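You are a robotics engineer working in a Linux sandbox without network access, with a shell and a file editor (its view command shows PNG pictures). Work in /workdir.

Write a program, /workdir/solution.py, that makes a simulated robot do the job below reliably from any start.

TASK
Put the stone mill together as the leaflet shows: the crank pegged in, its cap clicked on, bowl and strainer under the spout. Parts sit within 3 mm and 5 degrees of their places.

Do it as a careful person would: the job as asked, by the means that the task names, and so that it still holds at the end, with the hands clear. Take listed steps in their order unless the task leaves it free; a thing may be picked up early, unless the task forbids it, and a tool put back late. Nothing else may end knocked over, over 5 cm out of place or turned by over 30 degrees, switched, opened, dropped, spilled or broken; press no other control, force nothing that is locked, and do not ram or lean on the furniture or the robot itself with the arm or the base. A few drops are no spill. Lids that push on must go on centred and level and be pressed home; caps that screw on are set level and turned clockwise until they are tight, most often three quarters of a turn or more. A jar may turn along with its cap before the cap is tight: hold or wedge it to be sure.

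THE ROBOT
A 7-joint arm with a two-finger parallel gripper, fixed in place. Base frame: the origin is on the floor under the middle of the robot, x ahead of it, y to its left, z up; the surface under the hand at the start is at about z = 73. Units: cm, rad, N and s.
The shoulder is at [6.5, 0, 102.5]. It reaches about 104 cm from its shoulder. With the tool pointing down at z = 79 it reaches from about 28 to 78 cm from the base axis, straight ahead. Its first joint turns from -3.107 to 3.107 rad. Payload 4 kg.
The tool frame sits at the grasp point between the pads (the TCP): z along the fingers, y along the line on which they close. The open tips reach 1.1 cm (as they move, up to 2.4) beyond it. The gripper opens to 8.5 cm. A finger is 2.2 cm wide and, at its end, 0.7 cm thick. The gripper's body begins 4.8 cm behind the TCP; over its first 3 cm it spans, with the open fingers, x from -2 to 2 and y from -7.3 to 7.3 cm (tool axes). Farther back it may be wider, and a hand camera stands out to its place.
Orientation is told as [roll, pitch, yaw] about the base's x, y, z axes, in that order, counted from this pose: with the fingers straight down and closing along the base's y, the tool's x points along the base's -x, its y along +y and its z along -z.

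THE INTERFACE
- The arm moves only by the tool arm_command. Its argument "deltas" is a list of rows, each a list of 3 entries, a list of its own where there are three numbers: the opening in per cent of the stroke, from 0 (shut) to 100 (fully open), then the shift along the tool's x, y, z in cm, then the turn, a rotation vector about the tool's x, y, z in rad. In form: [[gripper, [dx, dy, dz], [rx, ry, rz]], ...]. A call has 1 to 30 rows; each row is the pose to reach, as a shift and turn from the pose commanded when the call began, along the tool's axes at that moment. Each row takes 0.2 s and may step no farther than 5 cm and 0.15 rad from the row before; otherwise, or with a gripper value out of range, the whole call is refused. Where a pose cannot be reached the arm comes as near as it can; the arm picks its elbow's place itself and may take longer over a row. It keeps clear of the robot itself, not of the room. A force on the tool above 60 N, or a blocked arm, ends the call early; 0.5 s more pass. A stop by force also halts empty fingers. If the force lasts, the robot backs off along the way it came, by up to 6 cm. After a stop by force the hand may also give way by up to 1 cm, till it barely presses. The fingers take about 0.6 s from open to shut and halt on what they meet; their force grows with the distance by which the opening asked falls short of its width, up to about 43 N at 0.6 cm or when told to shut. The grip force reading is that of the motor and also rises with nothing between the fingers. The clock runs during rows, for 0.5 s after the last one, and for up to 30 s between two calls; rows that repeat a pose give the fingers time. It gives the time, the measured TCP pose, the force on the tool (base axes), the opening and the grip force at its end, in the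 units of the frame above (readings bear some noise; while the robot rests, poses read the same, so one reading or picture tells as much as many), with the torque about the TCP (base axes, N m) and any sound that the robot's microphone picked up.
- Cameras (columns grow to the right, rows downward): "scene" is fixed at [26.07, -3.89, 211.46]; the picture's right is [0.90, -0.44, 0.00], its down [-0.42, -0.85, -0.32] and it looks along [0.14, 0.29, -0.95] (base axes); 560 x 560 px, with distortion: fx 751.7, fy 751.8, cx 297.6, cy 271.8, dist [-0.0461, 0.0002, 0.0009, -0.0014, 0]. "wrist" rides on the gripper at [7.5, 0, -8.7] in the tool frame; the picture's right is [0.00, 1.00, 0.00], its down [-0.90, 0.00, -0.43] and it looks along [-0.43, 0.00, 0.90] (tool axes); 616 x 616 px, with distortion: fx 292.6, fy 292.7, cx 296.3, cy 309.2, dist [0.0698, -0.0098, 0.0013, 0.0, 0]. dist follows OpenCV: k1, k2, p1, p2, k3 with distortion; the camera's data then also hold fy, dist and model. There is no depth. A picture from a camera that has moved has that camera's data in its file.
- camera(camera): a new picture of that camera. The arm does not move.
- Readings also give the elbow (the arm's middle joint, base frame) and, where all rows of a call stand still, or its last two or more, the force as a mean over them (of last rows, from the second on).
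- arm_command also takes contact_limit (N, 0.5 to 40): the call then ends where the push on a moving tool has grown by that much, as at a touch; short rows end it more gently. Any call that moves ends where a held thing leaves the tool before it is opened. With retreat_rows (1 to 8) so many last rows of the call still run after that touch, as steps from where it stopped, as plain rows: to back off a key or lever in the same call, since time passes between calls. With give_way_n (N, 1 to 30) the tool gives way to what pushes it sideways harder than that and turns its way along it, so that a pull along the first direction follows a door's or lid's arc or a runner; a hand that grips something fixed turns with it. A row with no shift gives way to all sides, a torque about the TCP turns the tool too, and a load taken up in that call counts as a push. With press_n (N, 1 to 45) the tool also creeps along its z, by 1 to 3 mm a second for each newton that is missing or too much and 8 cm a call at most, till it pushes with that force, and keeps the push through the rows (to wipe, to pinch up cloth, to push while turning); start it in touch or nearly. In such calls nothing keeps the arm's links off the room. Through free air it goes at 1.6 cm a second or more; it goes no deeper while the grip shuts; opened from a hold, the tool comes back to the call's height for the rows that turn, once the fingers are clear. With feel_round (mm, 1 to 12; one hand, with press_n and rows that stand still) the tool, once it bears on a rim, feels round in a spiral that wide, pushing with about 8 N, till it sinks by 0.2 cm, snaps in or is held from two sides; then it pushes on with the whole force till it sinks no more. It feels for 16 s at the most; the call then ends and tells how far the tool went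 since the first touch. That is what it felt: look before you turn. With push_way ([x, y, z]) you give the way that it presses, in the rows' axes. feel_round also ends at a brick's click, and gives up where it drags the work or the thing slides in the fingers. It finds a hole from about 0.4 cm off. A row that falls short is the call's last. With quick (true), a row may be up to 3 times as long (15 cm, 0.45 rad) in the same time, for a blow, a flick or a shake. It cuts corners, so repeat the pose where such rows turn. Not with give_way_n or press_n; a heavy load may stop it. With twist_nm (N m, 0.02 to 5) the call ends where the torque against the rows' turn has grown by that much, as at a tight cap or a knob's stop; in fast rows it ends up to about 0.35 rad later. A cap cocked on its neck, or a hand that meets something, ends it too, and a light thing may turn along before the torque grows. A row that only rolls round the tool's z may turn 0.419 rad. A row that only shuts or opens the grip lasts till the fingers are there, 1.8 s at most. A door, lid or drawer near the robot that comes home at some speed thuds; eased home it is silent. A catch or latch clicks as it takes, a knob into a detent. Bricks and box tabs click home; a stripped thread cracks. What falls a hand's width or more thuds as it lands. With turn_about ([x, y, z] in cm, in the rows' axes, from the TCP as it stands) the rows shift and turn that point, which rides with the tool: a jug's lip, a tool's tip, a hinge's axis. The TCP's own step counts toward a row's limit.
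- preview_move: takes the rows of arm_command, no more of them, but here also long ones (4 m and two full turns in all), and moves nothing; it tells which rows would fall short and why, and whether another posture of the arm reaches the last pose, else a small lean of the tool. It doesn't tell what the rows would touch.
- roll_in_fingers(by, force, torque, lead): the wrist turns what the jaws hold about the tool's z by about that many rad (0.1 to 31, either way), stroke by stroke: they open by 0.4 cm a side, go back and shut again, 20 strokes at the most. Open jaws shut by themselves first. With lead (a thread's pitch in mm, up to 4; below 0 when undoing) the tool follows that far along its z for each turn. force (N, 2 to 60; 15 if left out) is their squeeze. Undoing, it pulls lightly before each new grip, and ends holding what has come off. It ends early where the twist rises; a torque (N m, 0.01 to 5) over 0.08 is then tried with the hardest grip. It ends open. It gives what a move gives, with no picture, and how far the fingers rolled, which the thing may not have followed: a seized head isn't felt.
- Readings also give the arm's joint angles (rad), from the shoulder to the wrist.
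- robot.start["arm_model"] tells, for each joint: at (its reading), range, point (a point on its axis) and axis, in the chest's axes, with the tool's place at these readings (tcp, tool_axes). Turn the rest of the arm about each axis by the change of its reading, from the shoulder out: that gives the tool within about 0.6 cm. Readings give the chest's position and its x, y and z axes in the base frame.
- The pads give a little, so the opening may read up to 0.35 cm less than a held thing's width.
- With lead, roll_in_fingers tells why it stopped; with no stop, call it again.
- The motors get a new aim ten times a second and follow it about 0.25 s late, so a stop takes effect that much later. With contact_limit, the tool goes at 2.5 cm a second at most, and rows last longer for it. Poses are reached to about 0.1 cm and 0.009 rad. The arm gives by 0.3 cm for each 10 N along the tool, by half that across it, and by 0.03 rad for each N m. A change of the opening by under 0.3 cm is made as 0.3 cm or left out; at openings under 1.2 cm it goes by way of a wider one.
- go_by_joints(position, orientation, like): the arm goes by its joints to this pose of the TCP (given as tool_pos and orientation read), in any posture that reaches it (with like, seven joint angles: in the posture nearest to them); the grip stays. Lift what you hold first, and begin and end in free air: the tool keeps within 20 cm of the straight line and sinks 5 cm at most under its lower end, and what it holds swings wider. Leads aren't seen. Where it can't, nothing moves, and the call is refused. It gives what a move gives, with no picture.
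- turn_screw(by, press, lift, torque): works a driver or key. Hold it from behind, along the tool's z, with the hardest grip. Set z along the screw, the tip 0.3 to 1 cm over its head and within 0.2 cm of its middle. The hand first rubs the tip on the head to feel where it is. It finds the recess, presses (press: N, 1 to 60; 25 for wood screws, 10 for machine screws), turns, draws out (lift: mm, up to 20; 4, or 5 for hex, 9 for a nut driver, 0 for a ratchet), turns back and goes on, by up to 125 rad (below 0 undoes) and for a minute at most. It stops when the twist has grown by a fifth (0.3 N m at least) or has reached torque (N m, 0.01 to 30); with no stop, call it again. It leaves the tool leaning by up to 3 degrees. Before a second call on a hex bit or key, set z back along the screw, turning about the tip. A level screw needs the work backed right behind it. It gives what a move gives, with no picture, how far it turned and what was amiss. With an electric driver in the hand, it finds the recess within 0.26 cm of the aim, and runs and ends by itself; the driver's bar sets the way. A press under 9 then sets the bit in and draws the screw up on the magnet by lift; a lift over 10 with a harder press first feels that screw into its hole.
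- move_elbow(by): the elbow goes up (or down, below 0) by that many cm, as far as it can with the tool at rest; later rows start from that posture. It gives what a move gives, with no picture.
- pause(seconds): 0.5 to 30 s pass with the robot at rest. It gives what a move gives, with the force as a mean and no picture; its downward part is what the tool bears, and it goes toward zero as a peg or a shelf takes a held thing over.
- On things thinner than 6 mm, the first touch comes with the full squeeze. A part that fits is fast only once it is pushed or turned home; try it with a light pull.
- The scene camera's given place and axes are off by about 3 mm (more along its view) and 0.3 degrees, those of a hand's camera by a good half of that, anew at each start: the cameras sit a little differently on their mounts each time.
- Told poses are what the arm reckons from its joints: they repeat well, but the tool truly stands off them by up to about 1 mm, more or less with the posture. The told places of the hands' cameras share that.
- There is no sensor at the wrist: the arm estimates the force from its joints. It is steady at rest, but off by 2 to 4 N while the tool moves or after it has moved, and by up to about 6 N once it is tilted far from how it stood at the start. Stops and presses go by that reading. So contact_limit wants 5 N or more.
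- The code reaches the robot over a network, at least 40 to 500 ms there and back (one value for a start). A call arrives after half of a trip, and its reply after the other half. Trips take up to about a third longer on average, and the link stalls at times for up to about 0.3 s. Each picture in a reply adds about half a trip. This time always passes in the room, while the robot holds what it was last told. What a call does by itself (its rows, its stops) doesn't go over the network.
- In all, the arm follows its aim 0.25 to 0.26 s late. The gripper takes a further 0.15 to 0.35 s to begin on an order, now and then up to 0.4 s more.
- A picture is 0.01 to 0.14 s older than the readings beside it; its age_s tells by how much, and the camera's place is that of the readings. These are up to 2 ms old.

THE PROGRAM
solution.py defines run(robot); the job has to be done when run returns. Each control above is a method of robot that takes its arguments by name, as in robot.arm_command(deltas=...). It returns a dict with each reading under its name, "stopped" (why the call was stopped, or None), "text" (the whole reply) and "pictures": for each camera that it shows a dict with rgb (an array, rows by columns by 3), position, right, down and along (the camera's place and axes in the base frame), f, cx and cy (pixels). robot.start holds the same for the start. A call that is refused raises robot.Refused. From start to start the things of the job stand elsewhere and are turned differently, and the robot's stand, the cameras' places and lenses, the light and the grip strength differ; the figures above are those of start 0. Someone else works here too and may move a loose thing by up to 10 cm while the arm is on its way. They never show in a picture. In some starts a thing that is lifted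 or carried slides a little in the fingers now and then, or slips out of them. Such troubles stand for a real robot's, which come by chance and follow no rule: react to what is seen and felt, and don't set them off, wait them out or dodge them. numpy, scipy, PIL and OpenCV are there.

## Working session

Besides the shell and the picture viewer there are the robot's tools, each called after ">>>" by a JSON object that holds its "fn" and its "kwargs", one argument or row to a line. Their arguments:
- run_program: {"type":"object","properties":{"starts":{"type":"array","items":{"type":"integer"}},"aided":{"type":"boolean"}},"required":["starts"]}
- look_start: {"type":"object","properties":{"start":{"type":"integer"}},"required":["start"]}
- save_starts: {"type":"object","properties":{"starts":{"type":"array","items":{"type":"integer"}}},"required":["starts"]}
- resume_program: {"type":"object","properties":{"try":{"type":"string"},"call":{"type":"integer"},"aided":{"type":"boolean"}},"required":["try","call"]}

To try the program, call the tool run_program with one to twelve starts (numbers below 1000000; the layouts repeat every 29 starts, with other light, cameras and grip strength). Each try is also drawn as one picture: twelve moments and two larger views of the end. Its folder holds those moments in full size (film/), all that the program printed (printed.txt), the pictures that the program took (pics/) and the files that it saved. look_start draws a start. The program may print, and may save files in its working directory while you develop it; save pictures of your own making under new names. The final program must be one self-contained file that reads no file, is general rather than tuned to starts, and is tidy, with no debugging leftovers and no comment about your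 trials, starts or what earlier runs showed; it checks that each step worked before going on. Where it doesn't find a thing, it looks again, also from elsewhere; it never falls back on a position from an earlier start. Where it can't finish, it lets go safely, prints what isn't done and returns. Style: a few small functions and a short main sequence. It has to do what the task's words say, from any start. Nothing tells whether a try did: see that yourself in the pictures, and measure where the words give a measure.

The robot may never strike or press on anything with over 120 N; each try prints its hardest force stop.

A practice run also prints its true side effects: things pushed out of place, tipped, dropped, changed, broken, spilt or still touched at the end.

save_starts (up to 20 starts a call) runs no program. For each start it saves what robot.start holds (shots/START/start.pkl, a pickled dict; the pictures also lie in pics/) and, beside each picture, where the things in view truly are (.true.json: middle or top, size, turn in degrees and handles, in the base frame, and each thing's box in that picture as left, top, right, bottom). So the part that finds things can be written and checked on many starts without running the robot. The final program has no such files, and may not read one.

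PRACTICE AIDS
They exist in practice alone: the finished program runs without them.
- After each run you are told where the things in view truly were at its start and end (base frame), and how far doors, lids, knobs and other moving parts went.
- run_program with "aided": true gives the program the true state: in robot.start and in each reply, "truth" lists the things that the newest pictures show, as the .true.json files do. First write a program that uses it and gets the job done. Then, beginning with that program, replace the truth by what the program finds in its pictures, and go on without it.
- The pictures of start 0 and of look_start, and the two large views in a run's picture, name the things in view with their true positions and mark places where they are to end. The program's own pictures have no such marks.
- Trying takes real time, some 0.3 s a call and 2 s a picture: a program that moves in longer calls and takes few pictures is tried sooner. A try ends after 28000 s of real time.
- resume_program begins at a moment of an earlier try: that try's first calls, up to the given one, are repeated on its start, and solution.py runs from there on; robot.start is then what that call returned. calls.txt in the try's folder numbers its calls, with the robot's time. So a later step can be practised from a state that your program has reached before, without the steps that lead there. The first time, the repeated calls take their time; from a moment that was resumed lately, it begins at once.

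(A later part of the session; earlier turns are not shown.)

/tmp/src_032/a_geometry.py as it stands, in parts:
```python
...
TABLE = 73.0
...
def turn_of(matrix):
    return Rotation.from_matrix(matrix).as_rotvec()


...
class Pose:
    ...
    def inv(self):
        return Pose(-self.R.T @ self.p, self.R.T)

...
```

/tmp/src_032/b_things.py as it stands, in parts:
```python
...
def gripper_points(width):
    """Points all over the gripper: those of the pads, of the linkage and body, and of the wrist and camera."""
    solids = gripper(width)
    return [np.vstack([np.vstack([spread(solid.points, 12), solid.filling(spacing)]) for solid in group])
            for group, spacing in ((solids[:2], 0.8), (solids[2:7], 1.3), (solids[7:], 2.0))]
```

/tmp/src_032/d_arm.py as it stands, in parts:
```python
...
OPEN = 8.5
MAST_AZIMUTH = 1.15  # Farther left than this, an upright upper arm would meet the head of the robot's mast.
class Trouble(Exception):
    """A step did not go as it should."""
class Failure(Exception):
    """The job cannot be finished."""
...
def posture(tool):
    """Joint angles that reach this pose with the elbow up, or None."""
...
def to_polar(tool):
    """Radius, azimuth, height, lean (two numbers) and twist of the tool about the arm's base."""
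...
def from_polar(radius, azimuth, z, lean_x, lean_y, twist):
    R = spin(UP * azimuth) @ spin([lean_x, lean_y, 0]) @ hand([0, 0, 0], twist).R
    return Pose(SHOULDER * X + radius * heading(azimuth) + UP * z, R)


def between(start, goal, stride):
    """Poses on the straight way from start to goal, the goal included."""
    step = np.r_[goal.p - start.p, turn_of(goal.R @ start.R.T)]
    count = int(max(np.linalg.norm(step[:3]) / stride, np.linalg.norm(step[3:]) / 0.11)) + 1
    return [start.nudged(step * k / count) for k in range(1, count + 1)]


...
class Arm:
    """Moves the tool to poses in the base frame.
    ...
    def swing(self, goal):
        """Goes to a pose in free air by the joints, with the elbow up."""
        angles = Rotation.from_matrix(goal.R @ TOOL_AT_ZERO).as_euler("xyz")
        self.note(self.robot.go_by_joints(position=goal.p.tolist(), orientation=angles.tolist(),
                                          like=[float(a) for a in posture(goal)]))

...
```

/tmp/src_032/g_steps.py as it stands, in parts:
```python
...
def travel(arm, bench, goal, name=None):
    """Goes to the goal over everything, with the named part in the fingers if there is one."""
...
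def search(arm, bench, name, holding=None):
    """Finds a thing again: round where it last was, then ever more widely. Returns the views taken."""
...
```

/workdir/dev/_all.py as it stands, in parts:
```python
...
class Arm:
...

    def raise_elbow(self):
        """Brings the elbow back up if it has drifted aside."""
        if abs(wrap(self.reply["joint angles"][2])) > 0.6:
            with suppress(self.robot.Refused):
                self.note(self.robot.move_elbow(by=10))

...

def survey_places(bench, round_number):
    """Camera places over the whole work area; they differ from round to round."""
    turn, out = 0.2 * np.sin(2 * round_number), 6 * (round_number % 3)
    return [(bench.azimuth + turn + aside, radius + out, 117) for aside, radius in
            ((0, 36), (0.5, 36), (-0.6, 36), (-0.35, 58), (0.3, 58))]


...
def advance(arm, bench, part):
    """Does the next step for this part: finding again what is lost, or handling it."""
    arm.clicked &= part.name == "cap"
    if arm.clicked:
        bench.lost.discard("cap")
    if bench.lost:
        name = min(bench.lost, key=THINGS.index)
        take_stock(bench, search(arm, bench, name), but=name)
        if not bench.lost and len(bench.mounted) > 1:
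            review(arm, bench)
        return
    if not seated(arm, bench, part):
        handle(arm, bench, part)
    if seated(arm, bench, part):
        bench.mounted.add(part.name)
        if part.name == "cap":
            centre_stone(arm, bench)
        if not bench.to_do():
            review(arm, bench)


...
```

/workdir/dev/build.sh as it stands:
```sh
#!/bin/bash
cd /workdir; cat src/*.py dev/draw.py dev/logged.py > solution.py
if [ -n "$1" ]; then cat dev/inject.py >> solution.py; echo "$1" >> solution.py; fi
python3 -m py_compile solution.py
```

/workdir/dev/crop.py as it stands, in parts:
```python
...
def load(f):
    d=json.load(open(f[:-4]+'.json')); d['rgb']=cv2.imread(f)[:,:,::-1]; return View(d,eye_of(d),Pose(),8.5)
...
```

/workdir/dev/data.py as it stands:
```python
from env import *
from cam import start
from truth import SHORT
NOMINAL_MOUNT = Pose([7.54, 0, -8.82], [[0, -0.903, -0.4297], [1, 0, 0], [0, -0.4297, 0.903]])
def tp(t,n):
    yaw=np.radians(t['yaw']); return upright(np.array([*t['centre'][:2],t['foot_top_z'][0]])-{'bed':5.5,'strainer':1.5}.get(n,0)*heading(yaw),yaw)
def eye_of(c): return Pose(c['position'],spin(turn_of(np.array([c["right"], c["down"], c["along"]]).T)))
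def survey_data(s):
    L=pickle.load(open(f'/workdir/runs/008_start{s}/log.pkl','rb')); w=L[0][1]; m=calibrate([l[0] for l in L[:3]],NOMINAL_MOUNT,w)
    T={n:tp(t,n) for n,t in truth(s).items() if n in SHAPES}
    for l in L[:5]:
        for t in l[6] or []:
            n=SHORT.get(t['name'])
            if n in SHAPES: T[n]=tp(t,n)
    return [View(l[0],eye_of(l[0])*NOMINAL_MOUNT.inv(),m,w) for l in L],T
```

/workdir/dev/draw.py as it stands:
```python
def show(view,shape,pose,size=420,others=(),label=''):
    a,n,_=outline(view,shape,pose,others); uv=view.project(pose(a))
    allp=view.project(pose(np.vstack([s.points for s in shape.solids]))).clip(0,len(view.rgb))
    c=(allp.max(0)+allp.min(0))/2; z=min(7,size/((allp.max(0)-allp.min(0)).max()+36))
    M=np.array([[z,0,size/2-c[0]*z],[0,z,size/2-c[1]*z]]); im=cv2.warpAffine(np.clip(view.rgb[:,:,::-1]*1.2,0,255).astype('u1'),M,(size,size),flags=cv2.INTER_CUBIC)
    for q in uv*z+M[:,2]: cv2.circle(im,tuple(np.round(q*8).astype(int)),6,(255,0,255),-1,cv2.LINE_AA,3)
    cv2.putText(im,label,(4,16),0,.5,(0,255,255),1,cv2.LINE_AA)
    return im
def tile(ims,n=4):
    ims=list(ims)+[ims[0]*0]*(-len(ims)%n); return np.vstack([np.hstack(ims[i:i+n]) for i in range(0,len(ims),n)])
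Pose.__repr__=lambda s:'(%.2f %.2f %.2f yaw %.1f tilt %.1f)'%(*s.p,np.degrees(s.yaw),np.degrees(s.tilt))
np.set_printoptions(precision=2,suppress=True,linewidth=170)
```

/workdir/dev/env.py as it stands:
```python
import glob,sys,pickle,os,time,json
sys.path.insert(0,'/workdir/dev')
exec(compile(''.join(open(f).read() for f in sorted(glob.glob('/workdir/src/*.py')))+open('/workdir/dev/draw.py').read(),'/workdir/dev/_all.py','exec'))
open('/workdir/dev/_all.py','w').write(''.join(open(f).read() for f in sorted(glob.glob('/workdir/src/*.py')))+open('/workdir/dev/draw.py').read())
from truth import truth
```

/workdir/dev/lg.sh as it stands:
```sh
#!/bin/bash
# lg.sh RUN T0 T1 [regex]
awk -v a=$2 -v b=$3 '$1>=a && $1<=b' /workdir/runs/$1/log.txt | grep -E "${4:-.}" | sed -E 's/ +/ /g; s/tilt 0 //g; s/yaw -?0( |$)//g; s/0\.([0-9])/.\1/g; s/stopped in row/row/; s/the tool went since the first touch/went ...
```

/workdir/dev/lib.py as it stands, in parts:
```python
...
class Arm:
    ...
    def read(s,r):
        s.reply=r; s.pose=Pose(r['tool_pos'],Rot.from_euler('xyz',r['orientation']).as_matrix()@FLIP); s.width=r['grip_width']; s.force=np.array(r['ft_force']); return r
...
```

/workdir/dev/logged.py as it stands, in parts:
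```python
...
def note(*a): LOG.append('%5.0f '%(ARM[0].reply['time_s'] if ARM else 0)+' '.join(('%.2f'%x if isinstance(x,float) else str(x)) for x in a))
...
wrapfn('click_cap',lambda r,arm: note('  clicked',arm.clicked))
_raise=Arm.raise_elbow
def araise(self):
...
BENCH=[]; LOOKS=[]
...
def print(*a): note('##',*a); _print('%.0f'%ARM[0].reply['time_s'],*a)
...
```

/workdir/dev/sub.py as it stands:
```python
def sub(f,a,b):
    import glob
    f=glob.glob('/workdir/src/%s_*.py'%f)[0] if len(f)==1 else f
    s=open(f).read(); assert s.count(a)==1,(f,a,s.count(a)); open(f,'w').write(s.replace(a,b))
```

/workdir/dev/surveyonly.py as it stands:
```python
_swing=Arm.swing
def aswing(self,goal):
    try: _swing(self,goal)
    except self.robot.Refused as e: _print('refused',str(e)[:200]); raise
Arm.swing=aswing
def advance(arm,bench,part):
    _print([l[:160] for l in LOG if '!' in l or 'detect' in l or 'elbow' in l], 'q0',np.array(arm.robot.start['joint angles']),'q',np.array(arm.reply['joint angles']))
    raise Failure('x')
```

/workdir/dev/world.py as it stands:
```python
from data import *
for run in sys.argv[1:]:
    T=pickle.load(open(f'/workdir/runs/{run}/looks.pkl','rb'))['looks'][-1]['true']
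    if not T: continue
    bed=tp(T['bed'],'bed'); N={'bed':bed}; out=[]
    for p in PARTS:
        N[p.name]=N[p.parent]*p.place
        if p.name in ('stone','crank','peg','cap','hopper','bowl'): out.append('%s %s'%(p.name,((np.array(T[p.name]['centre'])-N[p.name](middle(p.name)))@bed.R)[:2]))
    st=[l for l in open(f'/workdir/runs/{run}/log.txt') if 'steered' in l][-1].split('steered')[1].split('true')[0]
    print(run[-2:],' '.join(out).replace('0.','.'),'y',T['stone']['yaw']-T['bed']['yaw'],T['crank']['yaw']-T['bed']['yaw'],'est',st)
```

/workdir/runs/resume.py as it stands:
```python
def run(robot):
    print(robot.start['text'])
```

```bash
cd /workdir; python3 dev/world.py 032_start{63,67,69,70,95,97} | sed -E 's/ +/ /g'; W=230 dev/lg.sh 032_start63 740 840 | grep -v ' mill ' | cut -c1-230 | head -30; awk '$2>=755 && $2<=786' runs/032_start63/trace.txt | cut -c1-260; grep -c steered runs/032_*/log.txt
```

```text
63 stone [.05 .02] crank [.04 .14] peg [.13 .11] cap [.07 .31] hopper [.11 .05] bowl [.21 .12] y 0.0 -1.0 est [-0. 0.07 0.01] 
67 stone [-.02 .05] crank [-.02 .21] peg [.07 .1 ] cap [-.05 .26] hopper [.05 .17] bowl [. .1] y 1.0 -2.0 est [-0. 0.11 0.01] 
69 stone [-.05 -.1 ] crank [-.1 -.2] peg [-.02 -.12] cap [-.11 -.22] hopper [-.14 .02] bowl [-.21 .07] y 2.0 0.0 est [0. 0.01 0. ] 
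70 stone [-.16 -.09] crank [-.1 -.14] peg [-.08 -.03] cap [-.07 -.17] hopper [-.18 -.18] bowl [-.01 -.18] y -1.0 1.0 est [-0. 0.1 0. ] 
95 stone [-.1 . ] crank [-.08 . ] peg [-.05 -.1 ] cap [-.04 .1 ] hopper [. .] bowl [ . -.] y 1.0 -1.0 est [-0. 0.07 0.01] 
97 stone [.16 .08] crank [.11 .15] peg [.15 .13] cap [.06 .17] hopper [ .18 -.06] bowl [ .14 -.23] y -2.0 0.0 est [-0. 0.04 0. ] 
 747 took bowl w .56 short .01
 756 ! ['out of reach, approached as far as the arm can: row 1'] F [ .5 -.8 -1.4] z 81.8 w .56
 756 elbow [-.16 .77 -.75 1.8 -2.55 -.7 2.07] [ .02 .68 -.44 1.81 -2.9 -.62 2.37] [ .03 -.01 .01]
 756 held bowl s.75 slid [.04 .08 .14] [-.4 -.3 .1] misfit [2.37 4.17 .01] err [-.18 -.03 -.13] tilt 1
 759 held bowl s.80 slid [ .04 .03 -.02] [ 0. -.2 .1] misfit [.98 2.54 .01] err [-.12 -.09 -.11] tilt 1
 766 held bowl s.66 slid [-.02 -.02 -.08] [ .1 0. -0. ] misfit [-.05 .17 0. ] err [-.1 -.07 -.04] tilt 0
 766 pushed bowl True left -.14 F [ 1.3 -.8 1.6]
 773 in_place bowl .82 misfit [.02 .13 0. ] err [-.08 -.07 -.05] bed s.58 err [-.08 -.19 -.08] 
 773 plan strainer .89 lean 0 w 1.60 target None shift None q [-.06 .76 -.67 1.67 -2.68 -.78 2.16]
 780 ! ['out of reach, approached as far as the arm can: row 21 (row 21: joint 6, 7 at its end (1 is at the shoulder); short by .4 cm and .03 rad)'] F [ .8 -.6 .5] z 88.8 w 8.48
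 780 ## strainer: the arm was stopped on its way
 792 elbow [-1.1 1.04 -2.17 2.22 -1.91 -1.58 1.74] [-1.37 .72 -1.98 2.22 -2.05 -1.12 1.98] [ .01 -.02 -.02]
 798 elbow [-.9 .77 -1.63 1.92 -1.98 -1.11 2.11] [-.73 .33 -1.01 1.92 -2.57 -.67 2.61] [ .02 -.02 -.02]
 803 ! ['out of reach, approached as far as the arm can: row 1'] F [-.4 1.2 -.1] z 99.3 w 8.48
 803 elbow [-1.39 .33 -1.87 2.21 -2.49 -.68 2.49] [-1.68 .17 -2. 2.21 -2.82 -.58 2.85] [-.01 0. 0. ]
 803 detect strainer (52.84 3.34 72.91 yaw -15.5 tilt .1) .96 err [-.02 -.06 -.01] yaw -1
 803 in_place strainer .02 misfit [-.47 .02 .04] err [-1.89 21.48 3.31] yaw -124 bed s.67 err [-0. -.14 -.01] | bowl s.82 err [ .02 -.13 -0. ] tilt 0
 815 ! ['out of reach, approached as far as the arm can: row 1'] F [-.6 -.5 -.3] z 99.2 w 8.48
 815 elbow [-.37 .46 -1.09 1.83 -2.41 -.76 2.51] [ .12 .28 -.36 1.84 -2.95 -.61 2.97] [-.01 .01 -.03]
 820 ! ['out of reach, approached as far as the arm can: row 1'] F [.1 .1 .8] z 99.5 w 8.48
 820 elbow [ .09 .63 -.76 1.43 -2.51 -.86 2.7 ] [ .26 .55 -.44 1.44 -2.79 -.79 2.89] [-.04 .02 .07]
 827 ! ['out of reach, approached as far as the arm can: row 1'] F [-.9 1.7 .2] z 99.1 w 8.48
 827 elbow [-.02 .39 -.91 1.84 -2.57 -.68 2.64] [ .49 .26 -.21 1.85 -3.03 -.59 3.05] [-.05 .06 -.02]
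 827 in_place bowl 1.00 misfit [-.06 .15 .01] err [ .03 -.03 .01] bed s.91 err [ .01 -.1 .05] 
 827 in_place hopper 1.00 misfit [-.1 .03 .01] err [-.01 -.13 -.03] bed s.91 err [ .01 -.1 .05] | stone s.87 err [-.06 -.13 .06] yaw 1
 827 in_place peg 1.00 misfit [-.02 .12 .01] err [-.07 -.04 .08] bed s.91 err [ .01 -.1 .05] | stone s.87 err [-.06 -.13 .06] yaw 2
 827 reviewed; to do ['strainer'] set()
 827 plan strainer .87 lean 0 w 1.60 target None shift None q [ .49 .26 -.21 1.85 -3.03 -.59 3.05]
 837 ! ['out of reach, approached as far as the arm can: row 16 (row 16: joint 7 at its end (1 is at the shoulder); short by .8 cm and .05 rad)'] F [-.9 .1 -1.1] z 95.7 w 8.48
 837 ## strainer: the arm was stopped on its way
224 755.7 [49.69 18.74 81.85] F [ 0.5 -0.8 -1.4] T [0.1  0.07 0.19] w 0.56 ['out of reach, approached as far as the arm can: row 1'] q [ 0.02  0.68 -0.44  1.81 -2.9  -0.62  2.37]
225 759.2 [50.81 19.9  80.39] F [ 0.6  0.1 -2.4] T [-0.07  0.06  0.22] w 0.56  q [ 0.03  0.73 -0.46  1.78 -2.85 -0.61  2.32]
226 761.5 [50.85 19.92 80.48] F [ 0.3  0.5 -2.6] T [-0.04  0.07  0.26] w 0.56  q [ 0.01  0.73 -0.48  1.79 -2.83 -0.59  2.3 ]
227 763.0 [52.49 21.67 80.3 ] F [ 1.4  0.2 -2.3] T [-0.04  0.44  0.07] w 0.56  q [ 0.03  0.78 -0.52  1.7  -2.76 -0.66  2.23]
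228 765.7 [52.53 21.52 79.27] F [ 1.3 -0.8  1.6] T [0.14 0.33 0.03] w 0.56  q [-0.    0.81 -0.57  1.71 -2.69 -0.64  2.18]
229 768.6 [52.52 21.52 79.26] F [ 0.8  0.1 -1.5] T [0.03 0.3  0.05] w 2.00  q [-0.01  0.81 -0.57  1.71 -2.69 -0.64  2.18]
230 770.5 [52.53 21.56 84.08] F [ 1.8 -0.5 -0.9] T [0.07 0.34 0.31] w 2.00  q [-0.06  0.76 -0.67  1.67 -2.69 -0.77  2.17]
231 772.6 [52.52 21.59 84.1 ] F [ 1.5  0.1 -0.5] T [0.07 0.2  0.15] w 8.48  q [-0.06  0.76 -0.67  1.67 -2.68 -0.78  2.16]
232 779.8 [56.09 13.25 88.82] F [ 0.8 -0.6  0.5] T [ 0.04  0.33 -0.1 ] w 8.48 ['out of reach, approached as far as the arm can: row 21 (row 21: joint 6, 7 at its end (1 is at the shoulder); short by 0.4 cm and 0.03 rad)'] q [-0.3   1.6  -2.15  1.54 -1.51 -2.05
233 781.1 [56.08 13.27 88.84] F [ 0.6 -0.5  0.6] T [ 0.01  0.32 -0.06] w 8.48  q [-0.3   1.59 -2.15  1.54 -1.51 -2.05  3.06]
234 783.0 [55.93 13.33 93.8 ] F [-0.4 -2.  -0.6] T [ 0.22 -0.01  0.11] w 8.48  q [-0.3   1.48 -2.14  1.47 -1.61 -2.05  3.07]
235 784.4 [55.93 13.33 93.79] F [-0.5 -1.9 -0.5] T [ 0.2  -0.04  0.1 ] w 8.48  q [-0.3   1.48 -2.14  1.47 -1.61 -2.05  3.07]
runs/032_start63/log.txt:5
runs/032_start67/log.txt:3
runs/032_start69/log.txt:5
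runs/032_start70/log.txt:4
runs/032_start95/log.txt:3
runs/032_start97/log.txt:3
```

```bash
cd /workdir; python3 - <<'EOF'
import re,glob
rows=[]
for l in open('runs/032_start63/trace.txt'):
    q=[float(x) for x in re.search(r'q \[(.*)\]',l).group(1).split()]; rows.append((l.split()[1],re.search(r'\[(.*?)\]',l).group(1),q))
k=next(i for i,r in enumerate(rows) if r[2][5]<0)
for r in rows[k-4:k+3]: print(r)
for f in sorted(glob.glob('runs/0[23]*/trace.txt')):
    qs=[[float(x) for x in m.group(1).split()] for l in open(f) if (m:=re.search(r'q \[(.*)\]',l))]
    if qs and min(q[5] for q in qs)<.3: print(f[5:16],'%.2f'%min(q[5] for q in qs),end='; ')
EOF
W=200 dev/lg.sh 032_start63 690 750 | grep -v ' mill ' | cut -c1-200
```

```text
('229.4', '41.98 21.23 75.72', [0.04, 0.75, -0.22, 2.28, -1.98, 0.34, -0.1])
('231.2', '42.06 21.19 75.71', [0.05, 0.75, -0.21, 2.28, -1.99, 0.34, -0.09])
('232.6', '42.06 21.19 75.72', [0.05, 0.75, -0.21, 2.28, -1.99, 0.33, -0.09])
('234.7', '42.06 21.18 78.2 ', [-0.05, 0.69, -0.35, 2.28, -1.83, 0.24, -0.27])
('241.3', '73.51 44.28 89.67', [0.26, 1.18, -0.99, 0.79, -2.18, -0.98, -0.17])
('243.9', '73.48 44.31 89.66', [0.41, 1.04, -0.39, 0.81, -2.84, -0.84, 0.08])
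('251.8', '56.35 23.51 97.63', [-0.29, 0.64, -1.14, 1.71, -2.22, -0.84, 1.87])
025_start42 0.28; 025_start43 0.20; 025_start45 0.27; 025_start46 0.08; 026_start52 0.29; 026_start53 0.19; 028_start54 -0.97; 029_start53 -0.04; 029_start54 -0.86; 031_start55 0.29; 031_start57 -0.07; 031_start61 -0.15; 032_start63 -2.05; 032_start67 0.26; 032_start70 0.20; 032_start95 0.21;  697 took hopper w 5.36 short .02
 707 ! ['out of reach, approached as far as the arm can: row 1'] F [-.2 .2 -.5] z 97.1 w 5.36
 707 elbow [ .36 1.04 -.83 .56 -2.44 -1.69 2.93] [ .42 .99 -.52 .56 -2.71 -1.64 3.01] [-.01 .01 .03]
 707 held hopper s.51 slid [ .08 0. -.01] [-.2 -.2 0. ] misfit [3.22 .1 .01] err [-.18 -.11 -.09] tilt 1
 712 held hopper s.64 slid [ .01 0. -.01] [-.1 0. 0. ] misfit [1.72 .03 .01] err [-.16 -.13 -.09] tilt 1
 719 held hopper s.69 slid [ .01 0. -.01] [0. .1 0. ] misfit [-.14 .11 0. ] err [-.09 -.1 -.08] tilt 1
 719 pushed hopper True left -.15 F [ .2 -.8 4. ]
 725 in_place hopper 1.00 misfit [-.11 .05 0. ] err [-.07 -.14 -.04] bed s.99 err [-.02 -.11 .05] | stone s.88 err [-.12 -.12 .07] yaw 1
 725 plan bowl .53 lean 9 w .40 target None shift None q [ .37 1.02 -.79 .54 -2.49 -1.71 2.96]
 733 ! ['out of reach, approached as far as the arm can: row 1'] F [ .2 -.4 1. ] z 89.4 w 8.53
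 733 elbow [-.05 1.13 -.78 .63 -2.6 -1.46 2.69] [ .02 1.08 -.46 .63 -2.89 -1.42 2.79] [0. .05 .05]
 737 hover bowl (73.60 18.38 72.97 yaw -5.3 tilt .0) .88 moved .09 err [-.1 -.12 -.03] tilt 0
 747 took bowl w .56 short .01
```

```bash
cd /workdir/dev && python3 - <<'EOF'
from sub import sub
sub('d','''    def raise_elbow(self):''','''    def twisted(self):
        """Whether the wrist has flipped over, which leaves its joints little room."""
        roll, bend = self.reply["joint angles"][4:6]
        return bend < 0 or abs(roll) > 2.3

    def raise_elbow(self):''')
sub('g','''def survey_places(bench, round_number):''','''def untwist(arm, bench):
    """Swings a flipped wrist back, high over the middle of the table."""
    for radius, lean in ((48, 0.6), (42, 0.8), (54, 0.4)):
        if arm.twisted():
            azimuth = min(bench.azimuth, MAST_AZIMUTH - 0.5)
            with suppress(Trouble, arm.robot.Refused):
                travel(arm, bench, from_polar(radius, azimuth, TABLE + 37, 0, -lean, to_polar(arm.pose)[5]))
            if arm.pose.p[2] > TABLE + 33:
                with suppress(arm.robot.Refused):
                    arm.swing(from_polar(radius, azimuth, TABLE + 37, 0, -lean, 0))


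def survey_places(bench, round_number):''')
sub('g','''    arm.clicked &= part.name == "cap"
''','''    untwist(arm, bench)
    arm.clicked &= part.name == "cap"
''')
sub('logged.py','''_raise=Arm.raise_elbow''','''_swing=Arm.swing
def aswing(self,goal):
    q=self.reply['joint angles']
    try: _swing(self,goal)
    except Exception as e: note('  swing refused',str(e)[:200]); raise
    note('  swing',np.array(q),np.array(self.reply['joint angles']))
Arm.swing=aswing
_raise=Arm.raise_elbow''')
EOF
python3 - <<'EOF'
from env import *
for r,l in ((48,.6),(42,.8),(54,.4)): p=from_polar(r,.5,110,0,-l,0); print(np.array(posture(p)),p.R[:,2])
EOF
python3 resume.py 032_start63 773 "" "DROP={}; LIMIT=1500"; python3 - <<'EOF'
import pickle
D=pickle.load(open('/workdir/runs/032_start63/looks.pkl','rb')); print([(l['t'],l['seats'][-1:]) for l in D['looks'] if 765<l['t']<800])
EOF
```

```text
[ 0.5   0.01  0.    1.85 -0.    0.68  0.  ] [ 0.5   0.27 -0.83]
[ 0.5  -0.22  0.    2.18 -0.    0.38 -0.  ] [ 0.63  0.34 -0.7 ]
[ 0.5   0.26  0.    1.46 -0.    1.02  0.  ] [ 0.34  0.19 -0.92]
032_start63 ['331', '773.0', 's', 'camera']  772.6
[(765.7, ['hopper']), (772.6, ['hopper']), (791.6, ['bowl']), (797.8, ['bowl'])]
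```

```bash
cd /workdir/dev && python3 - <<'EOF'
from sub import sub
sub('g','((48, 0.6), (42, 0.8), (54, 0.4))','((52, 0.95), (46, 0.8), (48, 0.6))')
EOF
python3 - <<'EOF'
from env import *
for r,l in ((52, 0.95), (46, 0.8), (48, 0.6)): p=from_polar(r,.5,110,0,-l,0); print(np.array(posture(p)),p(np.vstack(gripper_points(8.5)))[:,2].min())
EOF
python3 resume.py 032_start63 773 "" "DROP={}; LIMIT=1500"
```

```text
[ 0.5   0.    0.    2.12 -0.    0.07  0.  ] 108.67168163291728
[ 0.5  -0.12  0.    2.11 -0.    0.36  0.  ] 108.68203101670285
[ 0.5   0.01  0.    1.85 -0.    0.68  0.  ] 108.74173645987585
032_start63 ['331', '773.0', 's', 'camera']  772.6
```

>>> {"fn": "resume_program", "kwargs": {
  "try": "032_start63",
  "call": 331,
  "aided": true
}}

```text
start 63: the program ran to its end; ended at 875 s after 38 calls; force stops 0; side effects: none; picture: runs/033_start63/film.png
truly, at the start (base frame, cm): mill bed middle [60.4, 32.1, 78.9], turned -137.0 degrees; bronze bush middle [31.8, 40.2, 74.1], turned 12.0 degrees; pivot pin middle [25.4, 38.1, 75.6], turned -44.0 degrees; upper millstone middle [39.7, 48.3, 75.7], turned -85.0 degrees; crank arm middle [41.7, 19.9, 74.0], turned -108.0 degrees; locking peg middle [31.7, 56.1, 75.1], turned 167.0 degrees; crank spindle middle [31.5, 32.3, 77.7], turned -44.0 degrees; crank grip middle [46.6, 38.0, 75.5], turned -153.0 degrees; bean hopper middle [23.4, 27.4, 75.3], turned 26.0 degrees; soy milk bowl middle [73.7, 18.5, 75.1], turned 125.0 degrees; strainer middle [54.3, 3.0, 74.4], turned -15.0 degrees; spindle cap middle [67.8, 12.3, 73.7], turned 42.0 degrees; peg block middle [30.5, 33.2, 74.2], turned -44.0 degrees
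truly, at the end (base frame, cm): mill bed middle [60.3, 32.1, 78.9], turned -137.0 degrees; upper millstone middle [64.3, 35.8, 87.5], turned -137.0 degrees; crank arm middle [69.3, 40.3, 87.9], turned -138.0 degrees; locking peg middle [66.9, 38.1, 89.4], turned 139.0 degrees; crank grip middle [71.6, 42.2, 91.8], turned -81.0 degrees; bean hopper middle [62.3, 33.9, 91.3], turned -3.0 degrees; soy milk bowl middle [53.5, 25.6, 76.6], turned 118.0 degrees; strainer middle [52.4, 24.6, 78.2], turned -137.0 degrees; spindle cap middle [71.7, 42.3, 95.2], turned 66.0 degrees; peg block middle [30.4, 33.1, 74.2], turned -44.0 degrees; red cake box lid flap middle [24.0, 47.1, 73.1], turned to 0.0 degrees (shut 90.0, open 0.0); mill leaflet middle [79.3, 51.1, 86.3], turned -45.0 degrees; red cake box left lid wing middle [23.8, 60.1, 73.1], turned to 0.0 degrees (shut 90.0, open 0.0); red cake box lid middle [17.2, 53.9, 73.1], turned to 0.0 degrees (shut 90.0, open 0.0)
truly, parts that move: red cake box lid flap turns from 90 (shut) to 0 (open) degrees: 0 at the start, 0 to 0 on the way, 0 at the end; red cake box right lid wing turns from 90 (shut) to 0 (open) degrees: 0 at the start, 0 to 0 on the way, 0 at the end; red cake box lid turns from 90 (shut) to 0 (open) degrees: 0 at the start, 0 to 0 on the way, 0 at the end; red cake box left lid wing turns from 90 (shut) to 0 (open) degrees: 0 at the start, 0 to 0 on the way, 0 at the end
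875 The mill is put together.
```

```bash
cd /workdir; W=200 dev/lg.sh 033_start63 690 1500 'swing|##|!|plan|elbow' | cut -c1-200 | head -30; for r in 63 67 69 70 97; do W=120 dev/lg.sh 032_start$r 350 900 'steered' | cut -c1-60; echo; done
```

```text
 780 ! ['out of reach, approached as far as the arm can: row 1'] F [ 0. -.6 -.1] z 11.0 w 8.48
 780 elbow [-.56 .05 -1.05 2.11 -2.65 -.06 2.02] [-.56 .05 -1.05 2.11 -2.65 -.06 2.02] [ .01 -.01 -.02]
 789 swing [-.56 .05 -1.05 2.11 -2.65 -.06 2.02] [-.13 .02 -.6 2.11 -2.94 -.07 2.95]
 797 ! ['out of reach, approached as far as the arm can: row 1'] F [ 0. -.2 .6] z 11.0 w 8.48
 797 elbow [-1.13 .39 -1.96 2.08 -2.1 -.61 2.2 ] [-1.7 .16 -2.23 2.09 -2.76 -.37 2.82] [-.03 .07 -.04]
 808 swing [-1.7 .16 -2.23 2.09 -2.76 -.37 2.82] [ .42 -.12 -.04 2.11 -.03 .35 .04]
 808 plan strainer .89 lean 0 w 1.60 target None shift None q [ .42 -.12 -.04 2.11 -.03 .35 .04]
 857 ! ['row 20: contact'] F [.9 .4 1.3] z 8.8 w 1.60
 875 ## The mill is put together.
 578 steered [-0. .03 0. ] true [.12 .1 ] y-1 pin t0 bed s.9
 626 steered [-0. .01 .01] true [.05 .16] y0 pin t0 bed s.93
 669 steered [-0. .07 .01] true [.12 .1 ] y0 pin t1 bed s.93
 675 steered [-0. .07 .01] true [.12 .1 ] y0 pin t1 

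 489 steered [0. .02 .01] true [.06 .12] y0 pin t1 bed s.88 
 505 steered [-0. .11 .01] true [-.02 .05] y1 pin t1 bed s.8

 412 steered [0. .04 0. ] true [-.16 .06] y2 pin t1 bed s.88
 450 steered [0. .02 0. ] true [-.02 .04] y2 pin t0 bed s.91
 487 steered [0. .01 0. ] true [ .04 -.04] y2 pin t0 bed s.9
 493 steered [0. .01 0. ] true [ .04 -.04] y2 pin t0 

 434 steered [0. .02 0. ] true [-.02 -.09] y-2 pin t0 bed s.
 477 steered [0. .04 0. ] true [-.02 -.09] y-1 pin t0 bed s.
 494 steered [-0. .1 0. ] true [-.16 -.09] y-1 pin t0 bed s.

 469 steered [-0. .04 0. ] true [.16 .08] y-2 pin t0 bed s.8
 484 steered [-0. .04 0. ] true [.16 .08] y-2 pin t0 bed s.8
```

```bash
cd /workdir/dev && python3 - <<'EOF'
from sub import sub
sub('g','((52, 0.95), (46, 0.8), (48, 0.6))','((46, 0.8), (48, 0.6), (50, 0.8))')
EOF
cd ..; python3 - <<'EOF'
import glob,re,pickle,numpy as np
n=0
for f in sorted(glob.glob('runs/0[123]*/log.txt')):
    L=open(f).read().split('\n'); took=None; n+=1
    for i,l in enumerate(L):
        w=l.split()
        if len(w)>2 and w[1]=='took': took=(int(w[0]),w[2])
        if 'slipped out' in l and took:
            t=int(w[0]); tr=[x for x in open(f.replace('log','trace')) if abs(float(x.split()[1])-t)<.6]
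            try:
                p=np.array(re.search(r'\[(.*?)\]',tr[0]).group(1).split(),float); bed=pickle.load(open(f.replace('log.txt','looks.pkl'),'rb'))['poses']['bed'][0]
                det=next((x for x in L[i:] if 'detect' in x),'')
                print(f[5:16],took[1],'dt',t-took[0],'z %.0f'%p[2],'from mill %.0f'%np.linalg.norm((p-bed)[:2]),re.sub(r'.*\) ','',det)[:50],'|',[x for x in L if '##' in x][-1][6:40])
            except Exception as e: print(f[5:16],took[1],'dt',t-took[0])
print(n)
EOF
```

```text
Traceback (most recent call last):
  File "<stdin>", line 9, in <module>
FileNotFoundError: [Errno 2] No such file or directory: 'runs/013_start30/trace.txt'
```

```bash
cd /workdir; cat > dev/slips.py <<'EOF'
import glob,re,pickle,numpy as np
n=0
for f in sorted(glob.glob('runs/0[1-9]*/log.txt')):
    L=open(f).read().split('\n'); took=None; n+=any('took' in l for l in L)
    for i,l in enumerate(L):
        w=l.split()
        if len(w)>2 and w[1]=='took': took=(int(w[0]),w[2])
        if 'slipped out' in l and took:
            t=int(w[0])
            try:
                tr=[x for x in open(f.replace('log','trace')) if abs(float(x.split()[1])-t)<.6]
                p=np.array(re.search(r'\[(.*?)\]',tr[0]).group(1).split(),float); bed=pickle.load(open(f.replace('log.txt','looks.pkl'),'rb'))['poses']['bed'][0]
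                det=next((x for x in L[i:] if 'detect' in x),'')
                print(f[5:16],took[1],'dt',t-took[0],'z %.0f'%p[2],'from mill %.0f'%np.linalg.norm((p-bed)[:2]),re.sub(r'.*\) ','',det)[:50],'|',[x for x in L if '##' in x][-1][6:30])
            except Exception as e: print(f[5:16],took[1],'dt',t-took[0])
print(n)
EOF
python3 dev/slips.py
```

```text
013_start30 stone dt 8
017_start31 strainer dt 1
017_start31 strainer dt 1
017_start31 strainer dt 3
017_start31 strainer dt 4
018_start31 bush dt 3
019_start62 cap dt 17
019_start62 cap dt 9
019_start64 cap dt 11
019_start65 cap dt 16
019_start66 strainer dt 4
026_start44 bush dt 4 z 85 from mill 24 0.16 err [ 1.17 18.54 77.61] tilt 90 | ## Stopped, as the bush 
026_start53 stone dt 6 z 90 from mill 16 0.94 err [ 0.13 -0.02 -0.09] tilt 0 yaw -0 | ## The mill is put toget
029_start53 bush dt 8 z 89 from mill 0 0.44 err [ 0.09 -0.03  1.25] tilt 0 | ## Stopped, as the cap c
029_start53 stone dt 2 z 81 from mill 24 0.96 err [ 0.1  -0.   -0.12] tilt 0 yaw -0 | ## Stopped, as the cap c
031_start60 hopper dt 6 z 93 from mill 12 1.00 err [0.05 0.26 0.05] tilt 66 | ## The mill is put toget
031_start61 cap dt 2 z 78 from mill 27 0.62 err [ 0.01  0.16 -0.32] tilt 90 | ## The mill is put toget
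54
```

```bash
cd /workdir; cat >> dev/inject.py <<'EOF'
import random as _random
SLIPS=[]; _carry=carry_to_mill; _follow=Arm.follow; ARMED=[]
def carry_to_mill(arm,bench,part):
    if part.name in SLIPS: SLIPS.remove(part.name); ARMED.append(part.name)
    return _carry(arm,bench,part)
def afollow(self,poses,**o):
    if not ARMED: return _follow(self,poses,**o)
    n=ARMED.pop(); poses=between(self.pose,poses[0],4.5)+poses[1:]; k=_random.randrange(1,len(poses)); note('inject: slip',n,k,len(poses),poses[k].p,'mill',BENCH[0].poses['bed'].p)
    if k>20: _follow(self,poses[:k-10]); poses=between(self.pose,poses[k-10],4.5)[-1:]+poses[k-9:]; k=10
    poses=(poses+poses[-1:]*4)[:k+3]; wide=min(100,(self.width+.6)/OPEN*100); held=self.held; self.held=None
    self.note(self.robot.arm_command(deltas=[[0. if i<k-1 else float(wide),s.p.tolist(),turn_of(s.R).tolist()] for i,s in enumerate(self.pose.inv()*p for p in poses)]))
    self.held=held; self.reply={**self.reply,'stopped':'the held thing left the tool'}
    raise Trouble('injected slip')
Arm.follow=afollow
_letgo=let_go; TROUBLES=Counter()
def let_go(arm,bench,part):
    TROUBLES[part.name]+=1
    if TROUBLES[part.name]>5: raise Failure('dev: too many troubles')
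    _letgo(arm,bench,part)
EOF
dev/build.sh "DROP={}; SLIPS=_random.sample(['bush','pin','crank','peg','spindle','grip','cap','hopper','bowl','strainer','crank','spindle','grip','stone'],4); SLIPS=list(set(SLIPS)); LIMIT=1700"
```

```text
(no output)
```

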